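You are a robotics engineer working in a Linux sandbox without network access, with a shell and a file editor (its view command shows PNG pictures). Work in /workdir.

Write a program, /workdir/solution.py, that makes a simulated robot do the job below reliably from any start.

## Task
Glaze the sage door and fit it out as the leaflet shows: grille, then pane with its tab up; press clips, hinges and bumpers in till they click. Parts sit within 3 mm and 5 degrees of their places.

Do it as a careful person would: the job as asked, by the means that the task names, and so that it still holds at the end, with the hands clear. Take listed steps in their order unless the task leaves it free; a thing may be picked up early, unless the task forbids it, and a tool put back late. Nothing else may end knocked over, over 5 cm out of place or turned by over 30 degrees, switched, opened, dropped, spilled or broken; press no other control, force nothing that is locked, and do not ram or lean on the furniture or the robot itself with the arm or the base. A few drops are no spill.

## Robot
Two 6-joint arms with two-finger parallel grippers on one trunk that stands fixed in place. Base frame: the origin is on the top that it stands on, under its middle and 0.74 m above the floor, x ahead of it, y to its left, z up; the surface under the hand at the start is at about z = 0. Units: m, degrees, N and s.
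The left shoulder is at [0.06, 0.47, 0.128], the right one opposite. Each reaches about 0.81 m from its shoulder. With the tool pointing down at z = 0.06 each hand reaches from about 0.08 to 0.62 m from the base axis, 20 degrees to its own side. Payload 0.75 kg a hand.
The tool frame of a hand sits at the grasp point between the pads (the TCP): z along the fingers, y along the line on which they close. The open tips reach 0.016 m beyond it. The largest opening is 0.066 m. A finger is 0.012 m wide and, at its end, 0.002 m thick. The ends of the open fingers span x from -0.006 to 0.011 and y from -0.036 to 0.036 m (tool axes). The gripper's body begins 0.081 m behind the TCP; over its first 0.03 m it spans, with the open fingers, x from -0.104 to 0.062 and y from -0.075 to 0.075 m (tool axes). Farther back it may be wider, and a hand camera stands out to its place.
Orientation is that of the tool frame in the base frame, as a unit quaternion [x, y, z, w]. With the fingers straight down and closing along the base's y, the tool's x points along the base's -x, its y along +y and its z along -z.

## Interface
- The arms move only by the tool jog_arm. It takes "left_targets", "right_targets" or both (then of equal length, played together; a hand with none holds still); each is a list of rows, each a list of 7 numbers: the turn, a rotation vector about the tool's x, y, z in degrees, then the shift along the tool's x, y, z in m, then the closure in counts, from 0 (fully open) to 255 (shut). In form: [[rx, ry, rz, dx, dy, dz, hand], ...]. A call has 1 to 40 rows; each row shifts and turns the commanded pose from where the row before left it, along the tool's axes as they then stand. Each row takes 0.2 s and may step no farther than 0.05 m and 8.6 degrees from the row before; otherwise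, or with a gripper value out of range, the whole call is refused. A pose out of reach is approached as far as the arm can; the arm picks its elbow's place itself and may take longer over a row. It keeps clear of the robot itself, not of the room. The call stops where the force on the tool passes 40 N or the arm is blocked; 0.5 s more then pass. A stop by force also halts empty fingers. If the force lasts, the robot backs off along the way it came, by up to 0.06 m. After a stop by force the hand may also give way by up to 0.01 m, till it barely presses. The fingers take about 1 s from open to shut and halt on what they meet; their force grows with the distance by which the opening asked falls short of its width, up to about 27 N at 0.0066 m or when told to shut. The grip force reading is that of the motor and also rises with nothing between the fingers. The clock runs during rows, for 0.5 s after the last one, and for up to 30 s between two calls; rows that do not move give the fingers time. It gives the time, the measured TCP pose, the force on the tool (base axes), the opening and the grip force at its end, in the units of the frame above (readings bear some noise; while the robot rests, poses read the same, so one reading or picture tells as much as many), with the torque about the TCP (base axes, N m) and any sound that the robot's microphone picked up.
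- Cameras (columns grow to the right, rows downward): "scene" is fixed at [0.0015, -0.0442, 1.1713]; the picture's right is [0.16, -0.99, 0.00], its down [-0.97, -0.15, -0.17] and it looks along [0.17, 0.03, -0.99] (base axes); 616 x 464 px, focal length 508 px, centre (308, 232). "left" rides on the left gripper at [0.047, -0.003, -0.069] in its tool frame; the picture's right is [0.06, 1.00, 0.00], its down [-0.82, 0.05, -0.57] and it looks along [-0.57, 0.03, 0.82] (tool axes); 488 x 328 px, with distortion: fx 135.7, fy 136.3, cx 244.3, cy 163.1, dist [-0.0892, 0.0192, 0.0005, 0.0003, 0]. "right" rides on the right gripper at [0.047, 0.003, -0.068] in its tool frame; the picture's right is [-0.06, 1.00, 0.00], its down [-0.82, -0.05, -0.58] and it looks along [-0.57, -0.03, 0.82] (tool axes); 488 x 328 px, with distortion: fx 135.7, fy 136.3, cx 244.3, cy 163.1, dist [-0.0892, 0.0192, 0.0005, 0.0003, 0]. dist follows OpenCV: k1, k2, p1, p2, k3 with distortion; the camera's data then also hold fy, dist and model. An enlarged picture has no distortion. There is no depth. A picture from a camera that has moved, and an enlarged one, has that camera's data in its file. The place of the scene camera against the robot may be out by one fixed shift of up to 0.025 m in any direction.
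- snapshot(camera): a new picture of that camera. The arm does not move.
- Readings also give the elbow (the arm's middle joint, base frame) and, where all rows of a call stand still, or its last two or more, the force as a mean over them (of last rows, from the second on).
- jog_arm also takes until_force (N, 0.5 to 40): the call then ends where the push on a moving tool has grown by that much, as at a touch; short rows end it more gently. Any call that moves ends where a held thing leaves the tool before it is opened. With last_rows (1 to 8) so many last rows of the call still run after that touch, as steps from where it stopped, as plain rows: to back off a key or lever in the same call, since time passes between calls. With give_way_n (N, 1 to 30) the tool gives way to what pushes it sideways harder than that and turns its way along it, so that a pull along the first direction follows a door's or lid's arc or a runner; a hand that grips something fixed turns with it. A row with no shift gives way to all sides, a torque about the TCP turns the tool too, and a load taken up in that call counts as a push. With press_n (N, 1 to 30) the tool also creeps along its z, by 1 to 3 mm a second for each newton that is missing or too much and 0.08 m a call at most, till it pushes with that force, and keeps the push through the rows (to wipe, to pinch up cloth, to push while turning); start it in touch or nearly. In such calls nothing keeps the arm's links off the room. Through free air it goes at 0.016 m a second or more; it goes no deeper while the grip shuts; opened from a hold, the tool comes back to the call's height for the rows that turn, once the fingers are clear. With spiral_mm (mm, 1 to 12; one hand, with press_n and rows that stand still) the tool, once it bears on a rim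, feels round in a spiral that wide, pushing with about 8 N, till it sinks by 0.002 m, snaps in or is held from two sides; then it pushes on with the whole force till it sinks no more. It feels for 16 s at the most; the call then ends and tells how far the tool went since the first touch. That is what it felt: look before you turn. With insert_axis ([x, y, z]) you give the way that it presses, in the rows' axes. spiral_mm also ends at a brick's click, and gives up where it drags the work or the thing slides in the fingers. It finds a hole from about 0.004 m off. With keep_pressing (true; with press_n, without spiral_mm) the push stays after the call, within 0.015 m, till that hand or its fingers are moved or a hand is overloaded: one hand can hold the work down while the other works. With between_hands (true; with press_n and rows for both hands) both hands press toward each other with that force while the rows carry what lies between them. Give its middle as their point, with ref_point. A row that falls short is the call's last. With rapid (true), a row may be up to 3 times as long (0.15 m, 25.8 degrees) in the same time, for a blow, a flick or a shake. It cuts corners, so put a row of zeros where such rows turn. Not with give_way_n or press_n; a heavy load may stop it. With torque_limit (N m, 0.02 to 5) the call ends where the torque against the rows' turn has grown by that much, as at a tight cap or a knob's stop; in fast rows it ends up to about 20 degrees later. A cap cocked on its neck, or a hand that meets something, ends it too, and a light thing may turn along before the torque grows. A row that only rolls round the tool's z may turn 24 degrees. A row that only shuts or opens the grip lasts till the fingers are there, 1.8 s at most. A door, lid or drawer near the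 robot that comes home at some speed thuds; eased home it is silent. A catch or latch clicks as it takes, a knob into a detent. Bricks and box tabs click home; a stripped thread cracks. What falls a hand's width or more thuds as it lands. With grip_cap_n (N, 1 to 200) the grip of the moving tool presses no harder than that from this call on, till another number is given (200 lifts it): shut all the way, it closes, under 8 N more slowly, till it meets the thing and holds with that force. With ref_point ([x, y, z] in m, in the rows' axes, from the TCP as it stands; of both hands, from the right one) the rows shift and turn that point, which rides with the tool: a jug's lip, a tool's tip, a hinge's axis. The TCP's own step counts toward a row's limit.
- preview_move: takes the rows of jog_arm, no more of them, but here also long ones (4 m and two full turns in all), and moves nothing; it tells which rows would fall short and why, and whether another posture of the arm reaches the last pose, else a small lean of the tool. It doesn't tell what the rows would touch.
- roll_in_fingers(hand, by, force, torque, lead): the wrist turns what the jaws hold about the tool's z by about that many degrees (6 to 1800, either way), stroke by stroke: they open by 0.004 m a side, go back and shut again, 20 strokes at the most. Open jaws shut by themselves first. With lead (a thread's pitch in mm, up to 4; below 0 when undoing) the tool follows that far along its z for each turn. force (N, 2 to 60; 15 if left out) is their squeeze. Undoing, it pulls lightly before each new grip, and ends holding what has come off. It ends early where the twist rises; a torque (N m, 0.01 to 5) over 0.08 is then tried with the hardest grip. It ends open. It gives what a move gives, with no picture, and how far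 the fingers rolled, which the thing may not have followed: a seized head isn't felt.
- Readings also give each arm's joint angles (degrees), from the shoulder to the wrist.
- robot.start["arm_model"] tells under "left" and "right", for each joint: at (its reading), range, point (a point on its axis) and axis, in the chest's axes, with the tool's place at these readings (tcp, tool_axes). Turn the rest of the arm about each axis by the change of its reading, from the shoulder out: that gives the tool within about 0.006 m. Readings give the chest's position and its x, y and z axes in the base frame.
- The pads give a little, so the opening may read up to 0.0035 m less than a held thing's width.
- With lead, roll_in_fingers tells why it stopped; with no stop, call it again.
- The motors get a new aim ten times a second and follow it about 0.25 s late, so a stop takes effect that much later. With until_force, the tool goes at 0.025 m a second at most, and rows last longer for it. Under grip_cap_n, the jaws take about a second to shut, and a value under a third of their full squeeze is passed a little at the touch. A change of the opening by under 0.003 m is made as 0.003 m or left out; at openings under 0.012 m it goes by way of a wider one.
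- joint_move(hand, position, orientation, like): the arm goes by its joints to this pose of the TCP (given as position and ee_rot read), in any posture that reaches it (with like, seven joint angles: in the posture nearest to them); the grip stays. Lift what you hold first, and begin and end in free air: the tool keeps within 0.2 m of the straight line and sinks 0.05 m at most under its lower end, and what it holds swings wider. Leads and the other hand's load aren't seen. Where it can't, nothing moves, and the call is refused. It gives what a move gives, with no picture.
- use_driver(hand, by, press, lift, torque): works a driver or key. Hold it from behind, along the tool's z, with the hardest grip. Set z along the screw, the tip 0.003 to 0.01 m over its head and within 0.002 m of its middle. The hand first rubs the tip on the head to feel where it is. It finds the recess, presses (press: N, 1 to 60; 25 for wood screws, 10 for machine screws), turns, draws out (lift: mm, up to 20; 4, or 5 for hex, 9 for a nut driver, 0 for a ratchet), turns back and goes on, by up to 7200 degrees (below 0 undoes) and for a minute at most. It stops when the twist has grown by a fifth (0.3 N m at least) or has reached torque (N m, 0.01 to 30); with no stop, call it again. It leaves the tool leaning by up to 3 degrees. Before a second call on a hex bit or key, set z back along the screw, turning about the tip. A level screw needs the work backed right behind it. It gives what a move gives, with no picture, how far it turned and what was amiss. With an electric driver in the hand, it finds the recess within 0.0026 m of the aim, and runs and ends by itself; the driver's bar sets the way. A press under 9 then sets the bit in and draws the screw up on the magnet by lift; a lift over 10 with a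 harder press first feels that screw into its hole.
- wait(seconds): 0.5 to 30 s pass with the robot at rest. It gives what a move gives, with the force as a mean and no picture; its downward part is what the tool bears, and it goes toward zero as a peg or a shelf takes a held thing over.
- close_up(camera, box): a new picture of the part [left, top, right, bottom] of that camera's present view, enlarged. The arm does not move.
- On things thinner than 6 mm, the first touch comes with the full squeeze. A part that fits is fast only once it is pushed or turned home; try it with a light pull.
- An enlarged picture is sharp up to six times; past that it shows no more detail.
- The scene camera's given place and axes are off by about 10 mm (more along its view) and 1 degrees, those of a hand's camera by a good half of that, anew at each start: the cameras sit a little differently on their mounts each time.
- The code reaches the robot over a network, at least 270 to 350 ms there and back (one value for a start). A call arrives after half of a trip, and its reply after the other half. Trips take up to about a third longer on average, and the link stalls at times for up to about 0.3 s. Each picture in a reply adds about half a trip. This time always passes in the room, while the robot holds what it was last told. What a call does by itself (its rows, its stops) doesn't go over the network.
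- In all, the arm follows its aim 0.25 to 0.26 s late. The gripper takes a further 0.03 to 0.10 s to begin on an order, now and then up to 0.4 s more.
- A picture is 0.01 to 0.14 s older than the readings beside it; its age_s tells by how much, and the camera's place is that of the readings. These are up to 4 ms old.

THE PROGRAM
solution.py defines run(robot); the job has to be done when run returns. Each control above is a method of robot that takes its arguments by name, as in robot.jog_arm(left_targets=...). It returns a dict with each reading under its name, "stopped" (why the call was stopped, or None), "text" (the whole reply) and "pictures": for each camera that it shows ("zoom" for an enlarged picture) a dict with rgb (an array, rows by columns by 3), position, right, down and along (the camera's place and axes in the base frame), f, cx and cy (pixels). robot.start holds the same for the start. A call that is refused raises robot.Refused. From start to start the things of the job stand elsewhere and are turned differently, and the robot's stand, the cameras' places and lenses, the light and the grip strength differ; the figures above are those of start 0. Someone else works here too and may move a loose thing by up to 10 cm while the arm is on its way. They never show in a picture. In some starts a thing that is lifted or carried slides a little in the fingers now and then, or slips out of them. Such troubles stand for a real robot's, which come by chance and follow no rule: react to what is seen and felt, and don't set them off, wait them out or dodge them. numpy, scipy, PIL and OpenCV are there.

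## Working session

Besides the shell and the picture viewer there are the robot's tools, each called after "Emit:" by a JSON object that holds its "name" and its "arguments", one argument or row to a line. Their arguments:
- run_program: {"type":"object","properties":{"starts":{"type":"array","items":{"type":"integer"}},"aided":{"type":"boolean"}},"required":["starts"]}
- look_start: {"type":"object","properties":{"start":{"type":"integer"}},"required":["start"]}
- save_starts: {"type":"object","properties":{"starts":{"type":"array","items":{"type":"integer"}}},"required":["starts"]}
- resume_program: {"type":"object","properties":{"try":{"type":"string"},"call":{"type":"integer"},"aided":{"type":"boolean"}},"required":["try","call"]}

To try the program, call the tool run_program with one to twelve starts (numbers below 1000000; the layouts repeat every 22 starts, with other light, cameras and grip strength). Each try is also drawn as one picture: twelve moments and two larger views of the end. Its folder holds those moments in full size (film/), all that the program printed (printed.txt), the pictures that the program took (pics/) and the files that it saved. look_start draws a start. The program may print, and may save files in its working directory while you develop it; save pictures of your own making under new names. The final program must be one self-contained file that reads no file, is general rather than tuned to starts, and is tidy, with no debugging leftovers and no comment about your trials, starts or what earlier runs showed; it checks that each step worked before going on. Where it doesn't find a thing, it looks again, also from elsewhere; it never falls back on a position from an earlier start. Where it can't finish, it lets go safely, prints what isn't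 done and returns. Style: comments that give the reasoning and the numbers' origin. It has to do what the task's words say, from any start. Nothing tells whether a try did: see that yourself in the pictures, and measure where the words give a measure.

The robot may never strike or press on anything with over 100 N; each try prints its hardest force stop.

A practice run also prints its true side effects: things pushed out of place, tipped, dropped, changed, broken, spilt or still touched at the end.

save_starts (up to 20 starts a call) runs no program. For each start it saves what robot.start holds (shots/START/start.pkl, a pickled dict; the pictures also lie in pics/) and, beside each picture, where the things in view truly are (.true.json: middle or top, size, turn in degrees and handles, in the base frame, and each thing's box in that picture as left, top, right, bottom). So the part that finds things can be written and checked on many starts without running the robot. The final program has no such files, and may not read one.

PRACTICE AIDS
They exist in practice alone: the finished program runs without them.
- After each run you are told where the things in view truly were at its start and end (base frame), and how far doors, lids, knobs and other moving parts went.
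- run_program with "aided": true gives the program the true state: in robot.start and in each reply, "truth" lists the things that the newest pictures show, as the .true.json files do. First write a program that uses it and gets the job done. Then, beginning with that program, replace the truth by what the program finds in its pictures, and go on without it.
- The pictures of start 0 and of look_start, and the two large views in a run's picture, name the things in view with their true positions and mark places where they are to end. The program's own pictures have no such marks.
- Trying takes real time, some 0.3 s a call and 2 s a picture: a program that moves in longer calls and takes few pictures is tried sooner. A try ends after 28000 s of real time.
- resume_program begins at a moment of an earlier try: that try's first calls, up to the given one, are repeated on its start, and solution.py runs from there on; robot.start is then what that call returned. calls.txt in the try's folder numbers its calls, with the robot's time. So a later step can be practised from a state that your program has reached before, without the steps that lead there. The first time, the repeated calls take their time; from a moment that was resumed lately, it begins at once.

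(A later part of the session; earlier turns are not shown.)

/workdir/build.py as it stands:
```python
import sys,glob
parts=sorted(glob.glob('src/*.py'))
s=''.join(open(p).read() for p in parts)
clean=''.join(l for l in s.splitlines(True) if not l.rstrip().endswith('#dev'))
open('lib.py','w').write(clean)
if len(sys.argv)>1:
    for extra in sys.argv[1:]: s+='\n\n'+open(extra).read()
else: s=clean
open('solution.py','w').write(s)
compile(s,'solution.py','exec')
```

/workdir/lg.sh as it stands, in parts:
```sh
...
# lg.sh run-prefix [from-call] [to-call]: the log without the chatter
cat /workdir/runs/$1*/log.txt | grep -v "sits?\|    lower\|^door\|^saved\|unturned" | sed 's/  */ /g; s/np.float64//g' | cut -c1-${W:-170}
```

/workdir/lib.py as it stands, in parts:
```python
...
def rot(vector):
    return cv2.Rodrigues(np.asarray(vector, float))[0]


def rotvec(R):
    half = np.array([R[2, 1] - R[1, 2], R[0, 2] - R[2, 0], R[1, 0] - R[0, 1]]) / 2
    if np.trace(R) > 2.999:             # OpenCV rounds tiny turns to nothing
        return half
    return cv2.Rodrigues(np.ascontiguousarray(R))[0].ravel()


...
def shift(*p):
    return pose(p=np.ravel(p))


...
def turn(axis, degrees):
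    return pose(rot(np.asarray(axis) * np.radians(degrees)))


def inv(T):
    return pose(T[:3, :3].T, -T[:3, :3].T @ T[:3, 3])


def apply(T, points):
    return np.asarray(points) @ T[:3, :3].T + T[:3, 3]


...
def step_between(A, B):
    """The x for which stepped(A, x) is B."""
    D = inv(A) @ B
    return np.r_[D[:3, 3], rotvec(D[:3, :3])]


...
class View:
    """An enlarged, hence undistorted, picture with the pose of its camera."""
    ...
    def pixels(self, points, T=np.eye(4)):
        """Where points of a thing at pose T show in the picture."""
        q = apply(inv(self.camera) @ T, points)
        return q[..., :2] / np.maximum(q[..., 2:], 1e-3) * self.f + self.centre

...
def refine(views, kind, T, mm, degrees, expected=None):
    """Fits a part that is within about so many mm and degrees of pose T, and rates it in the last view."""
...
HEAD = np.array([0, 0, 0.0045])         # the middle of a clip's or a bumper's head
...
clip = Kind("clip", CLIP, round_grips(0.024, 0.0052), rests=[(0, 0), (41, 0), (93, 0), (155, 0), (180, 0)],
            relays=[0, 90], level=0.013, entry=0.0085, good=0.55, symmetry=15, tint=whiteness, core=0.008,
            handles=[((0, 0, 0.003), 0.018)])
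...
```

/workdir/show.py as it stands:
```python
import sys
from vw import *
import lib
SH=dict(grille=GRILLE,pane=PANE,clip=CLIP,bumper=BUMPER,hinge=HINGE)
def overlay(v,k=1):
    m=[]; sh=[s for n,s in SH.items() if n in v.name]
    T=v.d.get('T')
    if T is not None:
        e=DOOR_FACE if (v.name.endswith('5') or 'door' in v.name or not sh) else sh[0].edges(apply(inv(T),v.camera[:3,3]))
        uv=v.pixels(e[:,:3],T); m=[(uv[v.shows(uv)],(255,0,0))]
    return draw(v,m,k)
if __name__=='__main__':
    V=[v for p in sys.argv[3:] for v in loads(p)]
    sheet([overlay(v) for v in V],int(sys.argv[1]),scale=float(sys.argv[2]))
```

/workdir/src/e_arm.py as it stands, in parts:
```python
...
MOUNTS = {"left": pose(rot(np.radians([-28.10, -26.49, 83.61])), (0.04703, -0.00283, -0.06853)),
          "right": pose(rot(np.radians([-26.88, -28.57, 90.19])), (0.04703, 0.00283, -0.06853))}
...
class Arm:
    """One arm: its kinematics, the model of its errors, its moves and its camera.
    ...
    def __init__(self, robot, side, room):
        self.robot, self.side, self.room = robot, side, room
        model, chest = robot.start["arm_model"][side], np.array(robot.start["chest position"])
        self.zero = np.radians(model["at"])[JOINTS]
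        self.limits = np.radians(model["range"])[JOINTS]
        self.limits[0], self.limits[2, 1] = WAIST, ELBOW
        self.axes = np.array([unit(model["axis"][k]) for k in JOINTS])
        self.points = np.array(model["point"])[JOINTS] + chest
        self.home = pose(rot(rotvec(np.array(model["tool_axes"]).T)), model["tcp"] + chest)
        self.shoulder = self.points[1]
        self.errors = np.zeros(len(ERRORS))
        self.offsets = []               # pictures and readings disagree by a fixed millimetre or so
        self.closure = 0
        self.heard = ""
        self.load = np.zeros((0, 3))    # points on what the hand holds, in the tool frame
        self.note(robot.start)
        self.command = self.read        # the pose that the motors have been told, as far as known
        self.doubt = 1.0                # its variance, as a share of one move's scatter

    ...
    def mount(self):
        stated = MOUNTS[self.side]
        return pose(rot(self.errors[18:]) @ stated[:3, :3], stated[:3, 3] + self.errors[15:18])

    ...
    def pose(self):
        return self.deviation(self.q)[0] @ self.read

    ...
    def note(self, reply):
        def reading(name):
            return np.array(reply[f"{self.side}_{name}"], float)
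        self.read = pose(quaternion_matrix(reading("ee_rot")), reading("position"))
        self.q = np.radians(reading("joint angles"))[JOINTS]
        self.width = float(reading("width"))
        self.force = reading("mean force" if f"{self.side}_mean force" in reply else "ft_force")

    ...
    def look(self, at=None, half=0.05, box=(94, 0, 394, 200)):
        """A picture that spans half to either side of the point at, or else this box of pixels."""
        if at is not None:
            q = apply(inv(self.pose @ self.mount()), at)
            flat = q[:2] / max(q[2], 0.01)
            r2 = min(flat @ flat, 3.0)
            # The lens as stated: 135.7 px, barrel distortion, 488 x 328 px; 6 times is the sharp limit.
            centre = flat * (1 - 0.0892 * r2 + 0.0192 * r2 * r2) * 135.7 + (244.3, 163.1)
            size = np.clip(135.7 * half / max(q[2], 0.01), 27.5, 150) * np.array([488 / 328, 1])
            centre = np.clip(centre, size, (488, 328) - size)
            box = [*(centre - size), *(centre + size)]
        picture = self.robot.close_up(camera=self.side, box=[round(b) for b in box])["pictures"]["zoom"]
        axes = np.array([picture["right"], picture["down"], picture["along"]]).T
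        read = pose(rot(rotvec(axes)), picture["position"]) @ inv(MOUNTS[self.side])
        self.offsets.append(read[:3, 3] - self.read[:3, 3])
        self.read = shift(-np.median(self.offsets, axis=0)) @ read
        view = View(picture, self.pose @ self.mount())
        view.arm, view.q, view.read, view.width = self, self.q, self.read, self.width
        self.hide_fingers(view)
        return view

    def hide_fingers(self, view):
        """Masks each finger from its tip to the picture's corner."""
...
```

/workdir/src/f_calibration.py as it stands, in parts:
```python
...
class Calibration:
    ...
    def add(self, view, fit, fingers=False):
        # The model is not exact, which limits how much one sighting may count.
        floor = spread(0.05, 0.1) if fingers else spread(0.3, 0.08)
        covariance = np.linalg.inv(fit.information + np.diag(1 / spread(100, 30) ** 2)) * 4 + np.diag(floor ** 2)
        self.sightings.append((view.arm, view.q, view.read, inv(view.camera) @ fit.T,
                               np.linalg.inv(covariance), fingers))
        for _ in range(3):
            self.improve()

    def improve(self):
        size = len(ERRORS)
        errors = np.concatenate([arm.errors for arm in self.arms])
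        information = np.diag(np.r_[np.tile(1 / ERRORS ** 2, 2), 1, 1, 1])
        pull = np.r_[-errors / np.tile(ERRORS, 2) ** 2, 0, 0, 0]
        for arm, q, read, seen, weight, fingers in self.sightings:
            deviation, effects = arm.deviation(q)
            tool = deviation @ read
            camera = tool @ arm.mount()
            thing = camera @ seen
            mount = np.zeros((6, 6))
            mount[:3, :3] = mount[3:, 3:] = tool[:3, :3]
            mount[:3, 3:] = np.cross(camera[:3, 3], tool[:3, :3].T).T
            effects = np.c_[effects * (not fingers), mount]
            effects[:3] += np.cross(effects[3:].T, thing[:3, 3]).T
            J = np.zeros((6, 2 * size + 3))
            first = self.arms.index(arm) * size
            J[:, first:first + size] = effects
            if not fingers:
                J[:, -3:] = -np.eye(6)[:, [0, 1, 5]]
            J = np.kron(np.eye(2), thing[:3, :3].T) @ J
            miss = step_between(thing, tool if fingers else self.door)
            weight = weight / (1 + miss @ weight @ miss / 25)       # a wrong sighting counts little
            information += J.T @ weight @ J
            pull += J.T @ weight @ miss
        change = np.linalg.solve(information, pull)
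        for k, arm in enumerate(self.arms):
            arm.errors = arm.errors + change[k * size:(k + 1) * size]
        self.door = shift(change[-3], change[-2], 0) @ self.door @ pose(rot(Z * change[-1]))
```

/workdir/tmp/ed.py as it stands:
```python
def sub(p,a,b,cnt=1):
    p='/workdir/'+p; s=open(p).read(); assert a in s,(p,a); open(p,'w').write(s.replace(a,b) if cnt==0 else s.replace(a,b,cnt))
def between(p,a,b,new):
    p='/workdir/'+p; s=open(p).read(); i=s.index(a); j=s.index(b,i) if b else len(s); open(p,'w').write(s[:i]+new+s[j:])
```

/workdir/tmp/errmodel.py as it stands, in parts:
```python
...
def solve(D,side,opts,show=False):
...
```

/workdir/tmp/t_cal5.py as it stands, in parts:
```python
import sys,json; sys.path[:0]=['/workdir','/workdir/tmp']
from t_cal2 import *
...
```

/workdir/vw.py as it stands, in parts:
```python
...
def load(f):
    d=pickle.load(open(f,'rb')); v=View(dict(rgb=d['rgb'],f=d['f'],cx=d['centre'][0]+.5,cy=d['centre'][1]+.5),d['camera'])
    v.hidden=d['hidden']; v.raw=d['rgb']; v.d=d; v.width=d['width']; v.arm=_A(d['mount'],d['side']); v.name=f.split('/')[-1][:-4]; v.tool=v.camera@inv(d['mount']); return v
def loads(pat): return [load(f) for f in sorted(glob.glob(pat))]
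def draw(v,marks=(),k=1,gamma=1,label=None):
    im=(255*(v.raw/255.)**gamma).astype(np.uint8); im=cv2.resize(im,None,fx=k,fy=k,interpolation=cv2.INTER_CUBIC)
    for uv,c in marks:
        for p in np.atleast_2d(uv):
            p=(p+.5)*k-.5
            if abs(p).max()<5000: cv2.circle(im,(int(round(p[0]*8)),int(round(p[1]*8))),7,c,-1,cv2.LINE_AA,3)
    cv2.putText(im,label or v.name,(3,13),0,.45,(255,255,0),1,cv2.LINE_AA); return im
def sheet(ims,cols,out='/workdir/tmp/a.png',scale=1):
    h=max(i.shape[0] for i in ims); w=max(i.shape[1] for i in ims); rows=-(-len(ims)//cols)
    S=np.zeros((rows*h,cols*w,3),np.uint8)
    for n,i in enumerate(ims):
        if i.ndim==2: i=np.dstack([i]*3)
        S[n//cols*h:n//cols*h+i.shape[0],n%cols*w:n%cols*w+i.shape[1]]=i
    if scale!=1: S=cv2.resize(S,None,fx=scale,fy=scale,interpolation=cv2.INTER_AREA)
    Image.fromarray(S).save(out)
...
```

```bash
cd /workdir
python3 - <<'E'
import sys; sys.path[:0]=['/workdir/tmp']
from ed import *
sub('src/e_arm.py','''        self.offsets = []               # pictures and readings disagree by a fixed millimetre or so
''','''        self.pairs = []                 # the tool's pose as a picture implies it, with its place as read
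        self.bias = np.zeros(6)         # by how much these differ, in base axes and in tool axes
''')
sub('src/e_arm.py','''        read = pose(rot(rotvec(axes)), picture["position"]) @ inv(MOUNTS[self.side])
        self.offsets.append(read[:3, 3] - self.read[:3, 3])
        self.read = shift(-np.median(self.offsets, axis=0)) @ read
        view = View(picture, self.pose @ self.mount())
        view.arm, view.q, view.read, view.width = self, self.q, self.read, self.width
        self.hide_fingers(view)
        return view
''','''        implied = pose(rot(rotvec(axes)), picture["position"]) @ inv(MOUNTS[self.side])
        if self.fresh:
            self.learn_bias(implied)
        self.read, self.fresh = self.unbiased(implied), False     # the arm may have crept since its reading
        view = View(picture, self.pose @ self.mount())
        view.arm, view.q, view.implied, view.width = self, self.q, implied, self.width
        self.hide_fingers(view)
        return view

    def learn_bias(self, implied):
        """Pictures and readings differ by a fixed 2 mm or so, and by 0.3 mm of creep."""
        self.pairs.append((implied, self.read[:3, 3]))
        effects = np.vstack([np.c_[np.eye(3), T[:3, :3]] for T, _ in self.pairs])
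        gaps = np.concatenate([T[:3, 3] - place for T, place in self.pairs])
        weights = np.ones(len(gaps))
        for _ in range(3):
            self.bias = np.linalg.solve(effects.T * weights @ effects + 0.02 * np.eye(6), effects.T * weights @ gaps)
            weights = 1 / (1 + ((gaps - effects @ self.bias) / 0.0005) ** 2)

    def unbiased(self, implied):
        return shift(-self.bias[:3]) @ implied @ shift(-self.bias[3:])
''')
sub('src/e_arm.py','''        self.width = float(reading("width"))
''','''        self.width, self.fresh = float(reading("width")), True
''')
sub('src/f_calibration.py','view.q, view.read, inv','view.q, view.implied, inv')
sub('src/f_calibration.py','for arm, q, read, seen, weight, fingers in','for arm, q, implied, seen, weight, fingers in')
sub('src/f_calibration.py','tool = deviation @ read','tool = deviation @ arm.unbiased(implied)')
E
for s in 50 52 47; do echo == $s; grep "lower\|peck\|  in \|lined\|hole\|LEG\|push\|before\|unturned" runs/031_start$s/log.txt | sed 's/  */ /g' | cut -c1-130 | awk '/LEG (clip|hinge|bumper)/{p=1} p' ; done | head -230
```

```text
== 50
LEG bumper right 140 costs 4.473 3.467 [ 356.9 -115.6 17.4 -66.3 92. 113.7] tilts [30, 30] w 0 to [ 241.1 -102. 56.6 179.6 92. -0.
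 lower 147 0.000 0.710 [ 3.5 4. -0.2]
 lower 153 0.000 1.966 [-1.2 -2.3 -0.5]
 lower 154 2.000 0.683 [-1.1 -2.1 0.7]
LEG grille left 160 costs 0.000 0.000 [ 357.5 319.3 29.9 5.2 0.3 -141.1] tilts [0, 0] w 0.014 to [339.7 -7.6 45. 89.6 0. 0. ] True
 lower 168 0.000 -0.348 [ 0.6 -0.7 -0.9]
 in hand 171 0.929 0.929 [ 0.12 0.02 0.1 0.07 -0.01 -0.06] w 12.900
 in hand 173 0.966 0.966 [ 0.24 0.07 -0.13 0.06 0.02 -0.06] w 12.900
 lined up 176 [ 0.2 0.31 16.32 0.01 0.02 0.02]
 lower 177 0.000 8.430 [ 1.9 -1.6 0.2]
 lower 178 3.000 6.245 [-1.1 1.8 0. ]
 lower 179 6.000 4.964 [-2.2 2.8 0. ]
 lower 180 9.000 1.652 [-3.5 4.6 -0.3]
 lower 181 11.000 1.787 [-0.5 0.6 2.8]
 in 181 [-0.94 -0.88 -0.21 -0.71 0.91 -0.06]
LEG pane left 187 costs 0.003 0.000 [ 342.1 495.2 26.4 5.2 0.9 -136.2] tilts [1, 0] w 0.002 to [339.7 -7.6 49. 89.6 0. 0. ] True
 lower 194 0.000 -0.506 [ 0.1 -0.2 -0.8]
 in hand 197 0.972 0.972 [-0.13 0.23 0.13 0.22 0.26 0.15] w 0.900
 in hand 199 0.866 0.866 [-0.4 -0.01 -0.25 -0.08 -0.42 -0.17] w 0.900
 lined up 202 [-0.04 -0.75 5.68 -0.06 -0.15 -0.13]
 lower 203 0.000 4.595 [-2.7 4.4 0.2]
 lower 204 3.000 4.535 [-3.4 3.7 5.5]
 in 206 [ 1.02 1.55 -0.25 -0.31 1.39 -0.12]
LEG clip right 212 costs 0.063 0.063 [ 303.1 -239.4 17.6 0. 0. 0. ] tilts [10, 10] w 0.024 to [ 419.2 -8.1 50. -150. 0. 0. ] True
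 lower 220 0.000 0.596 [ 1. 0.2 -0.2]
 in hand 223 0.712 0.909 [ 0.83 -0.05 -0.17 -0.48 -2.8 -0.01] w 22.000
 unturned 0.587 0.659 [ 0.78 -0.05 -0.39 -0. -0. 0. ]
 in hand 225 0.465 0.841 [-0.09 -0.47 -0.35 -0.55 5.9 0.29] w 22.000
 hole 1.000 12 [-1.25 1.03 0.12]
 lined up 229 [-0.17 0.52 4.87 0.25 -0.42 -0.14]
 lower 230 0.000 -2.030 [5.1 5.6 0.7]
 peck 230 [ 0.3 -0.23 -5.53] [ 0.16 -0.29 0.06] [5.1 5.6 0.7] 
 lower 231 0.000 1.898 [ 2.9 3.8 -1.3]
 lower 232 2.000 2.298 [0.8 2. 0.4]
 in 232 [ 0.13 0.42 2.29 0.02 -0.03 0.34]
 before press right 237 5.000 0.706 [ 0.34 0.11 -1.79 -0.96 1.06 -0.9 ]
 lower 239 0.000 1.960 [6. 6.4 3. ]
 lower 240 2.000 2.324 [-0.9 -2.1 -0.6]
 push 24 241 [ 1.9 4.63 12.22] [419.19 -12.38 59.75] 
 push 30 242 [ 1.69 7.29 24.75] [419.25 -12.18 58.8 ] snap
LEG clip right 244 costs 0.391 0.391 [ 354.8 -459. 9.1 0. 0. 0. ] tilts [25, 25] w 0.024 to [ 340.4 116.9 50. -105. 0. 0. ] True
 lower 251 0.000 -0.031 [-0.4 0.7 -0.6]
 in hand 254 0.603 0.651 [ 0.64 0.1 -0. -0.13 2.12 0.11] w 22.000
 unturned 0.595 0.643 [ 0.9 0.13 -0.29 -0. 0. -0. ]
 in hand 256 0.402 0.964 [-0.21 0.48 0.11 -0.38 -6.42 0.12] w 22.000
 hole 1.000 12 [-0.9 0.4 0.29]
 lined up 260 [-0.55 0.61 11.44 0.07 0.18 0. ]
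 lower 261 0.000 2.576 [ 0. -1.9 1.6]
 lower 262 2.576 2.534 [-3.1 -5.6 4.6]
 peck 262 [ 0.87 0.46 -0.98] [ 0.15 0.4 -0.05] [-3.1 -5.6 4.6] 
 lower 264 0.000 -0.694 [-0.6 -0.5 -0.9]
 peck 264 [-0.57 -1.01 -4.19] [-0.08 0.01 0.12] [-0.6 -0.5 -0.9] 
 lower 265 0.000 0.876 [-1.5 -0.6 -0.5]
 in 265 [ 0.8 -0.38 0.86 -0.07 0.42 0.26]
 before press left 270 0.000 0.768 [-1.09 0.45 -0.28 2.16 0.71 -0.15]
 lower 272 0.000 1.996 [ 0.8 -0.5 7.1]
 lower 273 2.000 1.911 [-1.8 2.2 8.6]
 push 24 274 [-0.57 -1.44 18.69] [339.06 115.34 58.85] snap
LEG clip right 276 costs 0.579 0.391 [ 226.6 -481.1 8.6 0. 0. 0. ] tilts [25, 25] w 0.024 to [ 338.9 -132.1 50. 0. 0. 0. ] True
 lower 284 0.000 -0.282 [-0.6 0.6 -0.1]
 in hand 287 0.672 0.682 [-0.04 -0.17 0.23 0.04 2.62 0.23] w 22.200
 unturned 0.639 0.625 [ 0.28 -0.17 -0.09 0. -0. -0. ]
 in hand 289 0.529 0.628 [-0.63 -0.2 0.18 -0.26 2.62 0.12] w 22.200
 unturned 0.513 0.600 [-0.3 -0.17 -0.19 0. 0. 0. ]
 hole 1.000 12 [-1.36 0.37 -0.25]
 lined up 293 [-0.15 1.31 12.56 0.05 -0.1 0.08]
 lower 294 0.000 2.841 [0.4 1. 0.4]
 lower 295 2.841 0.978 [1.5 1.1 2.3]
 peck 295 [ 0.93 0.36 -2.51] [ 0.47 -0.29 -0.14] [1.5 1.1 2.3] 
 lower 296 0.000 2.990 [-0.6 -0.4 0.7]
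 lower 297 2.990 0.825 [ 0.8 -0.1 3.7]
 in 297 [ 0.75 0.46 0.83 0.72 -0.26 -0.01]
 before press right 301 0.000 0.805 [-0.45 -0.42 0.15 -0.45 -2.47 -0.32]
 lower 303 0.000 3.357 [ 0. -0.3 1.8]
 lower 304 3.000 3.118 [-1.9 -2.4 7.2]
 push 24 305 [ 0.4 3.14 15.4 ] [ 339.39 -130.88 60.2 ] 
 push 30 306 [ 0.29 5.34 27.37] [ 339.14 -131.11 59.11] snap
LEG clip right 308 costs 0.796 0.562 [ 143.4 -340.5 8.6 60. 0. 0. ] tilts [30, 30] w 0.024 to [260.2 -7.1 50. 0. 0. 0. ] True
 lower 315 0.000 -0.313 [ 1. 0.3 -0.6]
 in hand 318 0.774 0.821 [ 0.19 0.09 -0.84 -0.03 -0.18 -0. ] w 22.000
 unturned 0.756 0.786 [ 0.18 0.08 -0.76 -0. -0. -0. ]
 in hand 320 0.615 0.850 [ 0.36 0.4 0.6 0.38 -3.73 0.11] w 22.000
 unturned 0.585 0.786 [-0.22 0.21 -0.62 -0. -0. -0. ]
 hole 1.000 12 [-1.13 0.11 0.17]
 lined up 324 [ 1.04 0.12 11.52 -0.09 -0.04 -0.11]
 lower 325 0.000 3.770 [3.8 4.3 1. ]
 lower 326 3.000 0.649 [ 1.8 2. -0.2]
 peck 326 [ 0.22 -0.15 -2.85] [ 0.14 -0.14 -0.06] [ 1.8 2. -0.2] 
 lower 327 0.000 4.622 [ 0.3 -0.8 1.2]
 lower 328 3.000 2.521 [2.2 1.9 2. ]
 lower 329 5.521 1.696 [-0.4 -1.4 1.4]
 lower 330 7.521 -0.486 [3. 1.8 5.7]
 in 330 [ 0.38 0.47 -0.48 0.49 -0.36 -0.06]
 before press right 334 0.000 0.794 [-0.36 -0.03 1.03 -0.51 -2.17 0.45]
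 lower 336 0.000 4.056 [ 0.2 -1.1 6.8]
 lower 337 3.000 3.774 [-0.9 -4.2 8.1]
 push 24 338 [-1.72 -1.25 16.74] [260.11 -6.08 59.3 ] snap
LEG hinge right 340 costs 1.242 1.051 [ 475. -348.9 16. -164.6 11. -172. ] tilts [19, 9] w 0.016 to [305. 45. 65.3 89.6 21. 89.6] 
 lower 347 0.000 0.229 [ 0.9 -0.3 -0.6]
 in hand 350 0.648 0.648 [ 0.01 0.13 0.24 -0.39 1.72 0.25] w 17.100
 in hand 352 0.661 0.661 [ 0.22 -0.45 -0.22 0.25 -0.32 -0.49] w 17.100
 lower 354 0.000 1.409 [ 0. -0.3 1. ]
 lower 355 2.000 1.202 [2. 3. 5.3]
LEG hinge left 362 costs 0.067 0.063 [306.7 45.7 65.9 89.5 20.2 88.1] tilts [10, 10] w 0.016 to [437.8 91.8 50. -0.4 0. 0. ] True
 lower 369 0.000 1.108 [-0.9 0.9 -0.7]
 lower 370 2.000 -0.530 [-0.6 0.5 -1.4]
 in hand 373 0.695 0.695 [-0.01 0.02 0.13 0.22 -0.36 0.18] w 17.100
LEG hinge left 387 costs 0.214 0.141 [396.2 56.1 67.4 40.2 33.2 38.2] tilts [18, 15] w 0.016 to [437.8 91.8 50. -0.4 0. 0. ] True
 lower 394 0.000 4.500 [ 0.4 -0.5 0.3]
 lower 395 3.000 2.410 [-1.4 0.5 -0.5]
 lower 396 5.410 -0.011 [ 2.3 -1.2 0.9]
 in hand 399 0.716 0.716 [ 0.21 0.81 -0.09 0.9 -0.48 0.64] w 17.300
 in hand 401 0.659 0.659 [-0.23 -0.44 0.57 -0.19 0.89 -0.1 ] w 17.300
 hole 0.887 47 [-0.85 0.12 -0.19]
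 lined up 405 [-0.4 -1.67 15.9 -0.13 0.09 -0.21]
 lower 406 0.000 2.665 [ 0.2 -0.9 -0.4]
 lower 407 2.665 0.747 [-1.4 2. -3.4]
 peck 407 [-0.16 0.32 -2.78] [-0.19 -0.36 0.09] [-1.4 2. -3.4] 
 lower 408 0.000 2.961 [ 1.1 -1.2 -1.6]
 lower 409 2.961 2.171 [-1.2 1.6 -2.2]
 in 409 [ 0.08 0.57 2.14 -0.45 -0.8 0.13]
 before press left 413 0.000 0.669 [ 0.3 0.17 -0.65 -0.49 -1.23 -0.19]
 lower 415 0.000 2.010 [ 2.8 -2.7 4.2]
 lower 416 2.010 2.021 [ 1.9 -1. 4.8]
 push 24 417 [-1.53 1.08 18.49] [439.27 90.93 75. ] 
 push 30 418 [-1.52 -0.15 31.57] [438.82 91.01 74.21] snap
LEG hinge right 420 costs 1.849 0.016 [ 95. -151.5 16.2 -73.5 21.4 -72.5] tilts [26, 5] w 0.016 to [ 436.6 -108.2 50. -0.4 0. 0. ]
 lower 428 0.000 0.106 [-0.3 0.7 -0.2]
 in hand 431 0.569 0.569 [-0.35 -0.24 1.54 0.19 -7.28 -0.36] w 17.100
 in hand 433 0.520 0.520 [-0.52 -0.06 -2.58 -0.34 -1.58 0.04] w 17.100
 hole 0.643 9 [-1.21 -0.46 -0.63]
 lined up 437 [-0. 0.83 12.28 0.18 0.38 -0.16]
 lower 438 0.000 1.201 [6.1 4.3 8.2]
 lower 439 2.000 1.202 [2.4 2.8 6.7]
 peck 439 [-0.21 0.91 -2.28] [ 0.3 0.17 -0.07] [2.4 2.8 6.7] 
 lower 440 0.000 5.705 [ 6. 4.5 10.5]
 lower 441 3.000 5.491 [-1.6 -0.9 6.8]
 in 441 [ 2.16 1.02 5.47 0.83 -0.14 -0.41]
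 before press right 445 0.000 0.285 [-1.15 -0.29 2.12 -3.19 4.49 0.31]
== 52
LEG clip right 188 costs 0.000 0.000 [ 312.2 -553.7 9.2 0. 0. 0. ] tilts [0, 0] w 0.024 to [ 412.4 -100.6 50. 0. 0. 0. ] True
 lower 195 0.000 -1.000 [-0.7 0.5 -0.8]
 in hand 198 0.708 0.837 [ 0.05 0.11 -0.74 -0.03 -3.7 0.28] w 22.100
 unturned 0.631 0.682 [-0.35 0.1 -0.3 -0. -0. -0. ]
 in hand 200 0.649 0.837 [ 0.54 -0.1 -0.05 -0.01 -3.44 0.11] w 22.100
 unturned 0.590 0.721 [ 0.25 -0.09 0.24 -0. 0. -0. ]
 hole 0.917 11 [ 0.71 -0.68 0.53]
 lined up 204 [-0.45 -1.45 12.26 -0.21 -0.07 -0.23]
 lower 205 0.000 3.463 [ 0.2 -0.6 -0.9]
 lower 206 3.000 2.663 [-2.1 -1.1 -0.6]
 lower 207 5.663 0.758 [-1.3 -3.3 -0.8]
 peck 207 [-0.2 -0.18 -2.74] [ 0.25 -0.42 0.09] [-1.3 -3.3 -0.8] 
 lower 208 0.000 3.355 [ 0.9 -0.1 -1.1]
 lower 209 3.000 1.649 [ 0.5 -0.2 -1.4]
 lower 210 5.000 0.856 [-1.1 -0.7 0. ]
 in 210 [-0.06 0.04 0.86 0.59 -0.76 -0.04]
 before press right 214 0.000 0.771 [-0.3 -0.18 -0.34 -0.56 -1.88 0.46]
 lower 216 0.000 2.381 [-0.4 -0.4 2.1]
 lower 217 2.381 2.095 [0.1 0.6 7.7]
 push 24 218 [ 0.66 0.96 17.64] [ 414.35 -101.29 58.87] snap
LEG clip right 220 costs 0.141 0.141 [ 188.3 -314.3 8.7 45. 0. 0. ] tilts [15, 15] w 0.024 to [ 332. 23.4 50. -135. 0. 0. ] True
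 lower 227 0.000 -0.128 [ 0.6 1.2 -0.8]
 in hand 230 0.710 0.841 [ 0.18 -0.37 0.49 0.19 -2.44 0.06] w 22.100
 unturned 0.619 0.659 [ 0.18 -0.29 0.15 -0. 0. -0. ]
 in hand 232 0.441 0.698 [-0.03 0.1 1.38 0.1 -6.01 0. ] w 22.100
 hole 1.000 12 [ 0.81 -0.49 0.04]
 lined up 236 [-0.1 0.73 11.53 0.19 -0.07 -0.04]
 lower 237 0.000 -1.754 [-1.1 -2.1 -1.2]
 peck 237 [-0.68 -0. -5.25] [ 0.05 -0.23 0.23] [-1.1 -2.1 -1.2] 
 lower 238 0.000 2.220 [-1.5 -3.6 3.9]
 lower 239 2.220 2.264 [-0.6 -0.7 3.6]
 in 239 [-0.47 -0.58 2.26 -0.05 0.32 0.5 ]
 before press right 244 0.000 0.683 [ 0.94 0.65 -1.29 1.31 0.54 -0.94]
 lower 246 0.000 1.562 [ 0.2 -2. -0.6]
 lower 247 2.000 1.599 [1. 3.2 1.6]
 push 24 248 [ 3.53 6.35 16.66] [332.72 23.18 59.09] snap
LEG clip right 250 costs 0.141 0.141 [ 224.3 -600.3 9.4 0. 0. 0. ] tilts [15, 15] w 0.024 to [ 333.7 -225.6 50. 0. 0. 0. ] True
 lower 257 0.000 0.855 [-1.3 1. 0.2]
 in hand 260 0.734 0.886 [ 0.11 -0.02 0.33 -0.12 -2.72 -0. ] w 22.000
 unturned 0.643 0.705 [ 0.12 -0.03 -0.15 -0. -0. 0. ]
 in hand 262 0.511 0.698 [-0.22 -0.37 1.27 -0.58 -5.58 0.14] w 22.000
 hole 1.000 12 [ 0.96 -0.79 -0.02]
 lined up 266 [ 0.34 0.08 13.36 -0.17 -0.01 0.17]
 lower 267 0.000 4.221 [ 0.7 0.7 11. ]
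 lower 268 3.000 3.138 [ 4.1 0.7 11.9]
 lower 269 6.000 1.599 [ 1.5 -0.8 12.1]
 lower 270 8.000 1.208 [-0.4 -2.1 11.9]
 peck 270 [ 4.45 -0.21 -2.28] [ 0.78 -0.83 -0.38] [-0.4 -2.1 11.9] 
 lower 271 0.000 6.114 [-0.2 -1.4 12.8]
 lower 272 3.000 4.895 [-3.4 -2.3 13.2]
 lower 273 6.000 4.791 [-5.7 -4.5 18.7]
 in 273 [ 3.85 -0.14 4.8 1.47 -1.17 -0.41]
LEG clip right 275 costs 0.000 0.000 [ 338.4 -226.7 54.8 0. 0. 0. ] tilts [0, 0] w 0.024 to [ 333.7 -225.6 50. 0. 0. 0. ] True
== 47
LEG clip right 172 costs 0.562 0.564 [ 427.3 -262.9 17.5 0. 0. 0. ] tilts [30, 30] w 0.024 to [ 415.2 97.3 50. -135. 0. 0. ] True
 lower 180 0.000 0.857 [ 0.7 -0.1 -0.3]
 in hand 183 0.707 0.756 [ 0.1 0.06 0.54 0.04 -4.65 0.11] w 21.900
 unturned 0.844 1.000 [-0.6 0.03 -0.78 -0. -0. -0. ]
 in hand 186 0.409 0.929 [-0.04 -0.05 0.85 0.01 0.37 -0. ] w 21.900
 unturned 0.409 0.929 [ 0. -0.05 0.85 0. 0. -0. ]
 hole 1.000 12 [ 0.65 -0.89 -0.34]
 lined up 190 [ 0.27 -0.73 12.45 0.38 -0.21 0.18]
 lower 191 0.000 3.654 [-0.6 -0.9 0.3]
 lower 192 3.000 3.146 [1. 1.2 6.8]
 peck 192 [ 0.93 1.27 -0.36] [0.23 0.65 0.18] [1. 1.2 6.8] 
 lower 194 0.000 3.256 [-3.2 -6.7 -0.1]
 lower 195 3.000 0.612 [-3.1 -7. -0.9]
 peck 195 [-0.11 0.12 -2.89] [ 0.14 0.09 -0.26] [-3.1 -7. -0.9] 
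 lower 196 0.000 2.392 [-4.2 -6.1 0.1]
 lower 197 2.392 0.938 [-3. -6.2 1.7]
 in 197 [-0.85 -0.17 0.94 0.3 0.26 -0.42]
 before press left 202 0.000 0.817 [ 0.24 -0.1 0.19 1.35 1.85 0.07]
 lower 204 0.000 2.957 [ 1. -0.7 5.5]
 lower 205 2.957 3.032 [-0.3 1.5 3.8]
 push 24 206 [ 0.42 -1.06 15.18] [417.04 97.26 59.03] snap
LEG clip right 208 costs 0.063 0.063 [ 143.2 -247.7 8.6 15. 0. 0. ] tilts [10, 10] w 0.024 to [301.4 20.3 57.4 -90. 0. 0. ] False
 lower 216 0.000 -1.135 [ 0.1 -0.8 0.8]
 in hand 219 0.737 0.884 [ 0.35 -0.04 -0.19 0.02 -2.84 -0. ] w 22.100
 unturned 0.620 0.651 [ 0.34 -0.04 -0.48 -0. -0. -0. ]
 in hand 221 0.333 0.930 [-0.22 0.4 -0.05 -0.3 5.24 0.13] w 22.100
 lower 223 0.000 1.022 [0.8 1.3 5.2]
 lower 224 2.000 0.984 [-0.8 -1.3 4.6]
LEG clip left 230 costs 0.000 0.000 [301.5 20.9 57.2 0. 0. 0. ] tilts [0, 0] w 0.024 to [334.6 221.1 50. 0. 0. 0. ] True
 lower 238 0.000 -1.223 [-0.6 0.1 -0.6]
 in hand 241 0.472 0.698 [ 0.97 0.06 -0.39 -0.01 -4.12 0.23] w 22.200
 unturned 0.421 0.595 [ 0.42 -0.06 0.22 0. 0. 0. ]
 in hand 243 0.565 0.833 [ 0.66 0.04 -0.51 -0.29 -4.3 -0. ] w 22.200
 unturned 0.494 0.690 [ 0.05 0.01 0.14 -0. -0. 0. ]
 hole 0.750 9 [ 0.4 -0.7 -0.19]
```

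```bash
cd /workdir; python3 build.py; cat > tmp/t_ih.py <<'E'
import sys; sys.path[:0]=['/workdir']
from show import *
V=[v for p in ('runs/031_start52/v198_clip_ih.pkl','runs/031_start52/v260_clip_ih.pkl','runs/031_start50/v287_clip_ih.pkl','runs/031_start47/v183_clip_ih.pkl') for v in loads(p)]
ims=[]
for v in V:
    T=v.d['T']; c=v.pixels(HEAD,T).round().astype(int); im=overlay(v,2); raw=draw(v,k=2)
    x,y=np.clip(2*c-[240,240],0,None)
    ims+=[raw[y:y+480,x:x+480],im[y:y+480,x:x+480]]
sheet(ims,4,scale=.85)
E
python3 tmp/t_ih.py
```

```text
(no output)
```

View /workdir/tmp/a.png

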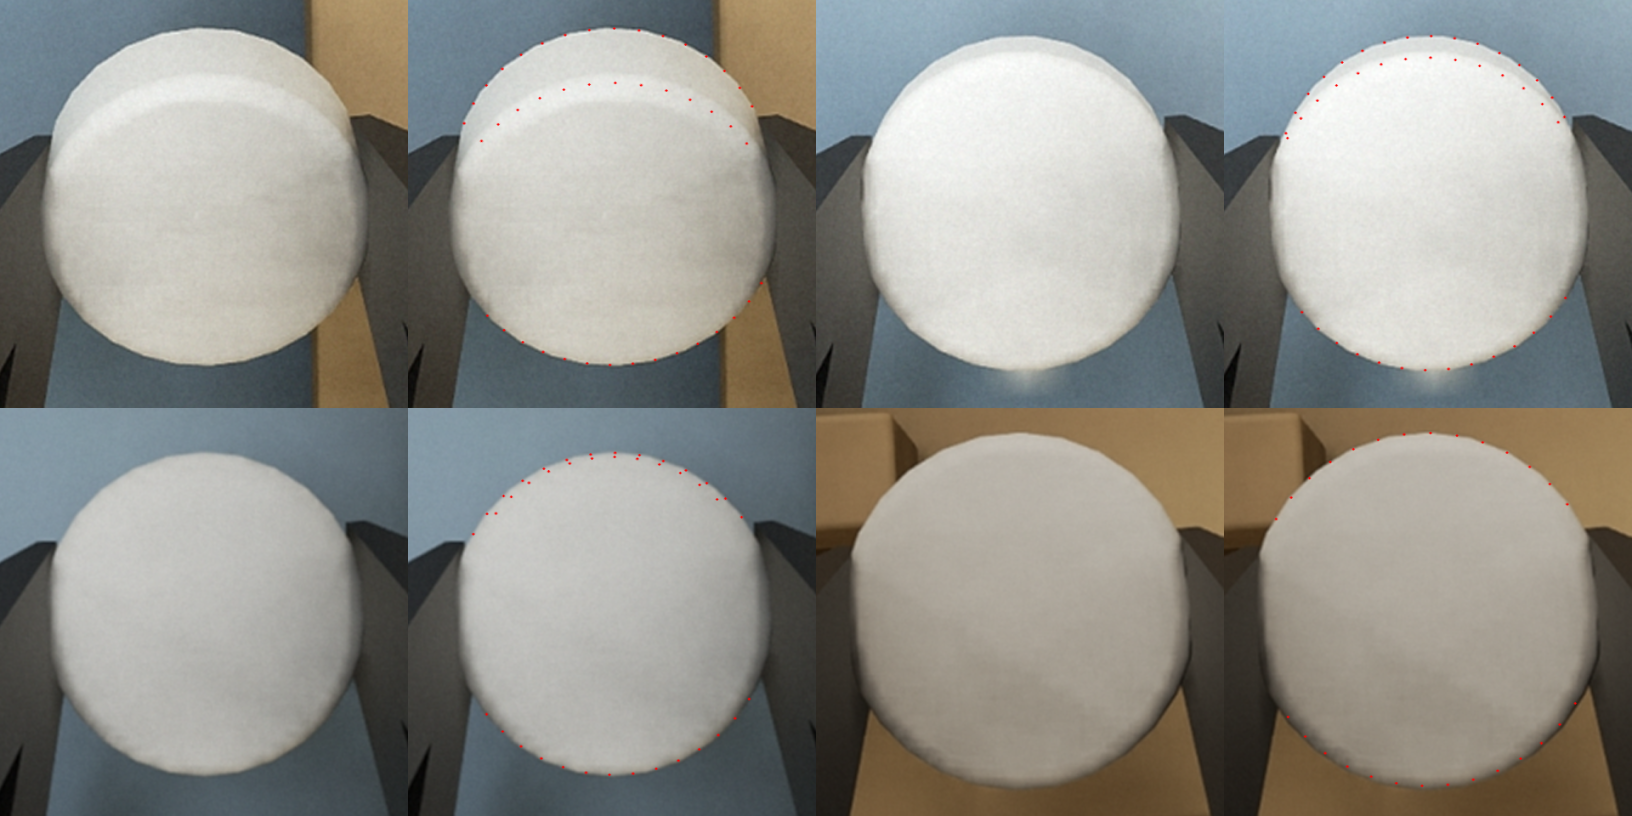

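```bash
cd /workdir; cat > tmp/t_hh.py <<'E'
import sys,time; sys.path[:0]=['/workdir']
from show import *
def D6(A,B): x=step_between(A,B); return np.r_[x[:3]*1e3,np.degrees(x[3:])]
ims=[]
for p in sorted(glob.glob('runs/031_start50/v*_hinge_ih.pkl')):
    v=load(p); T=v.d['T']; t=time.time(); out=[]
    pivot=apply(inv(T)@v.tool,[0,0,.008])
    for a in range(-16,17,4):
        S=T@shift(pivot)@turn(Y,a)@shift(-pivot)
        f=refine([v],hinge,S,(3,.3,3),(.5,4,.5)); out.append(f)
    print(v.name,round(time.time()-t,2),[(round(f.share,2),round(D6(T,f.T)[4],1)) for f in out])
    b=max(out,key=lambda f:f.share); print('   ',D6(T,b.T)); ims.append(overlay(v)); v.d['T']=b.T; ims.append(overlay(v))
sheet(ims[-8:],4,scale=.9)
E
python3 tmp/t_hh.py | sed 's/np.float64//g'
```

```text
v350_hinge_ih 0.13 [(0.58, (-6.7)), (0.6, (-6.5)), (0.61, (-3.2)), (0.62, (-3.2)), (0.67, (0.0)), (0.58, (4.2)), (0.6, (4.3)), (0.5, (7.9)), (0.36, (12.9))]
    [ 0.   -0.    0.1  -0.29  0.01 -0.08]
v352_hinge_ih 0.12 [(0.44, (-16.4)), (0.58, (-7.4)), (0.6, (-7.3)), (0.64, (-0.1)), (0.65, (0.1)), (0.66, (0.1)), (0.59, (3.2)), (0.49, (4.6)), (0.33, (14.6))]
    [-0.05 -0.01 -0.21 -0.07  0.1  -0.01]
v373_hinge_ih 0.16 [(0.32, (-14.2)), (0.41, (-12.3)), (0.48, (-5.3)), (0.7, (-0.0)), (0.69, (0.0)), (0.69, (0.0)), (0.65, (0.8)), (0.58, (4.1)), (0.48, (6.9))]
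    [ 0.01  0.01 -0.01  0.07 -0.02  0.03]
v399_hinge_ih 0.16 [(0.25, (-14.1)), (0.37, (-10.3)), (0.6, (-1.3)), (0.7, (-1.0)), (0.61, (-0.0)), (0.6, (0.1)), (0.59, (0.3)), (0.52, (3.5)), (0.45, (5.7))]
    [-0.15  0.01  0.6   0.09 -0.99  0.03]
v401_hinge_ih 0.17 [(0.26, (-13.1)), (0.33, (-10.8)), (0.5, (-3.0)), (0.59, (-1.4)), (0.63, (0.1)), (0.61, (0.2)), (0.63, (0.2)), (0.58, (2.7)), (0.52, (6.6))]
    [ 0.02 -0.12 -0.03  0.6   0.2  -0.07]
v431_hinge_ih 0.15 [(0.25, (-19.6)), (0.56, (-3.4)), (0.56, (-3.3)), (0.56, (-3.3)), (0.56, (-0.1)), (0.55, (1.6)), (0.71, (8.0)), (0.71, (8.0)), (0.65, (9.1))]
    [-0.32 -0.1  -1.13  0.91  8.02 -0.2 ]
v433_hinge_ih 0.15 [(0.2, (-15.7)), (0.23, (-4.5)), (0.48, (-0.5)), (0.5, (-0.3)), (0.51, (-0.0)), (0.51, (1.3)), (0.52, (8.8)), (0.67, (13.3)), (0.67, (13.3))]
    [-0.95 -0.24  0.51  0.56 13.31 -0.44]
```

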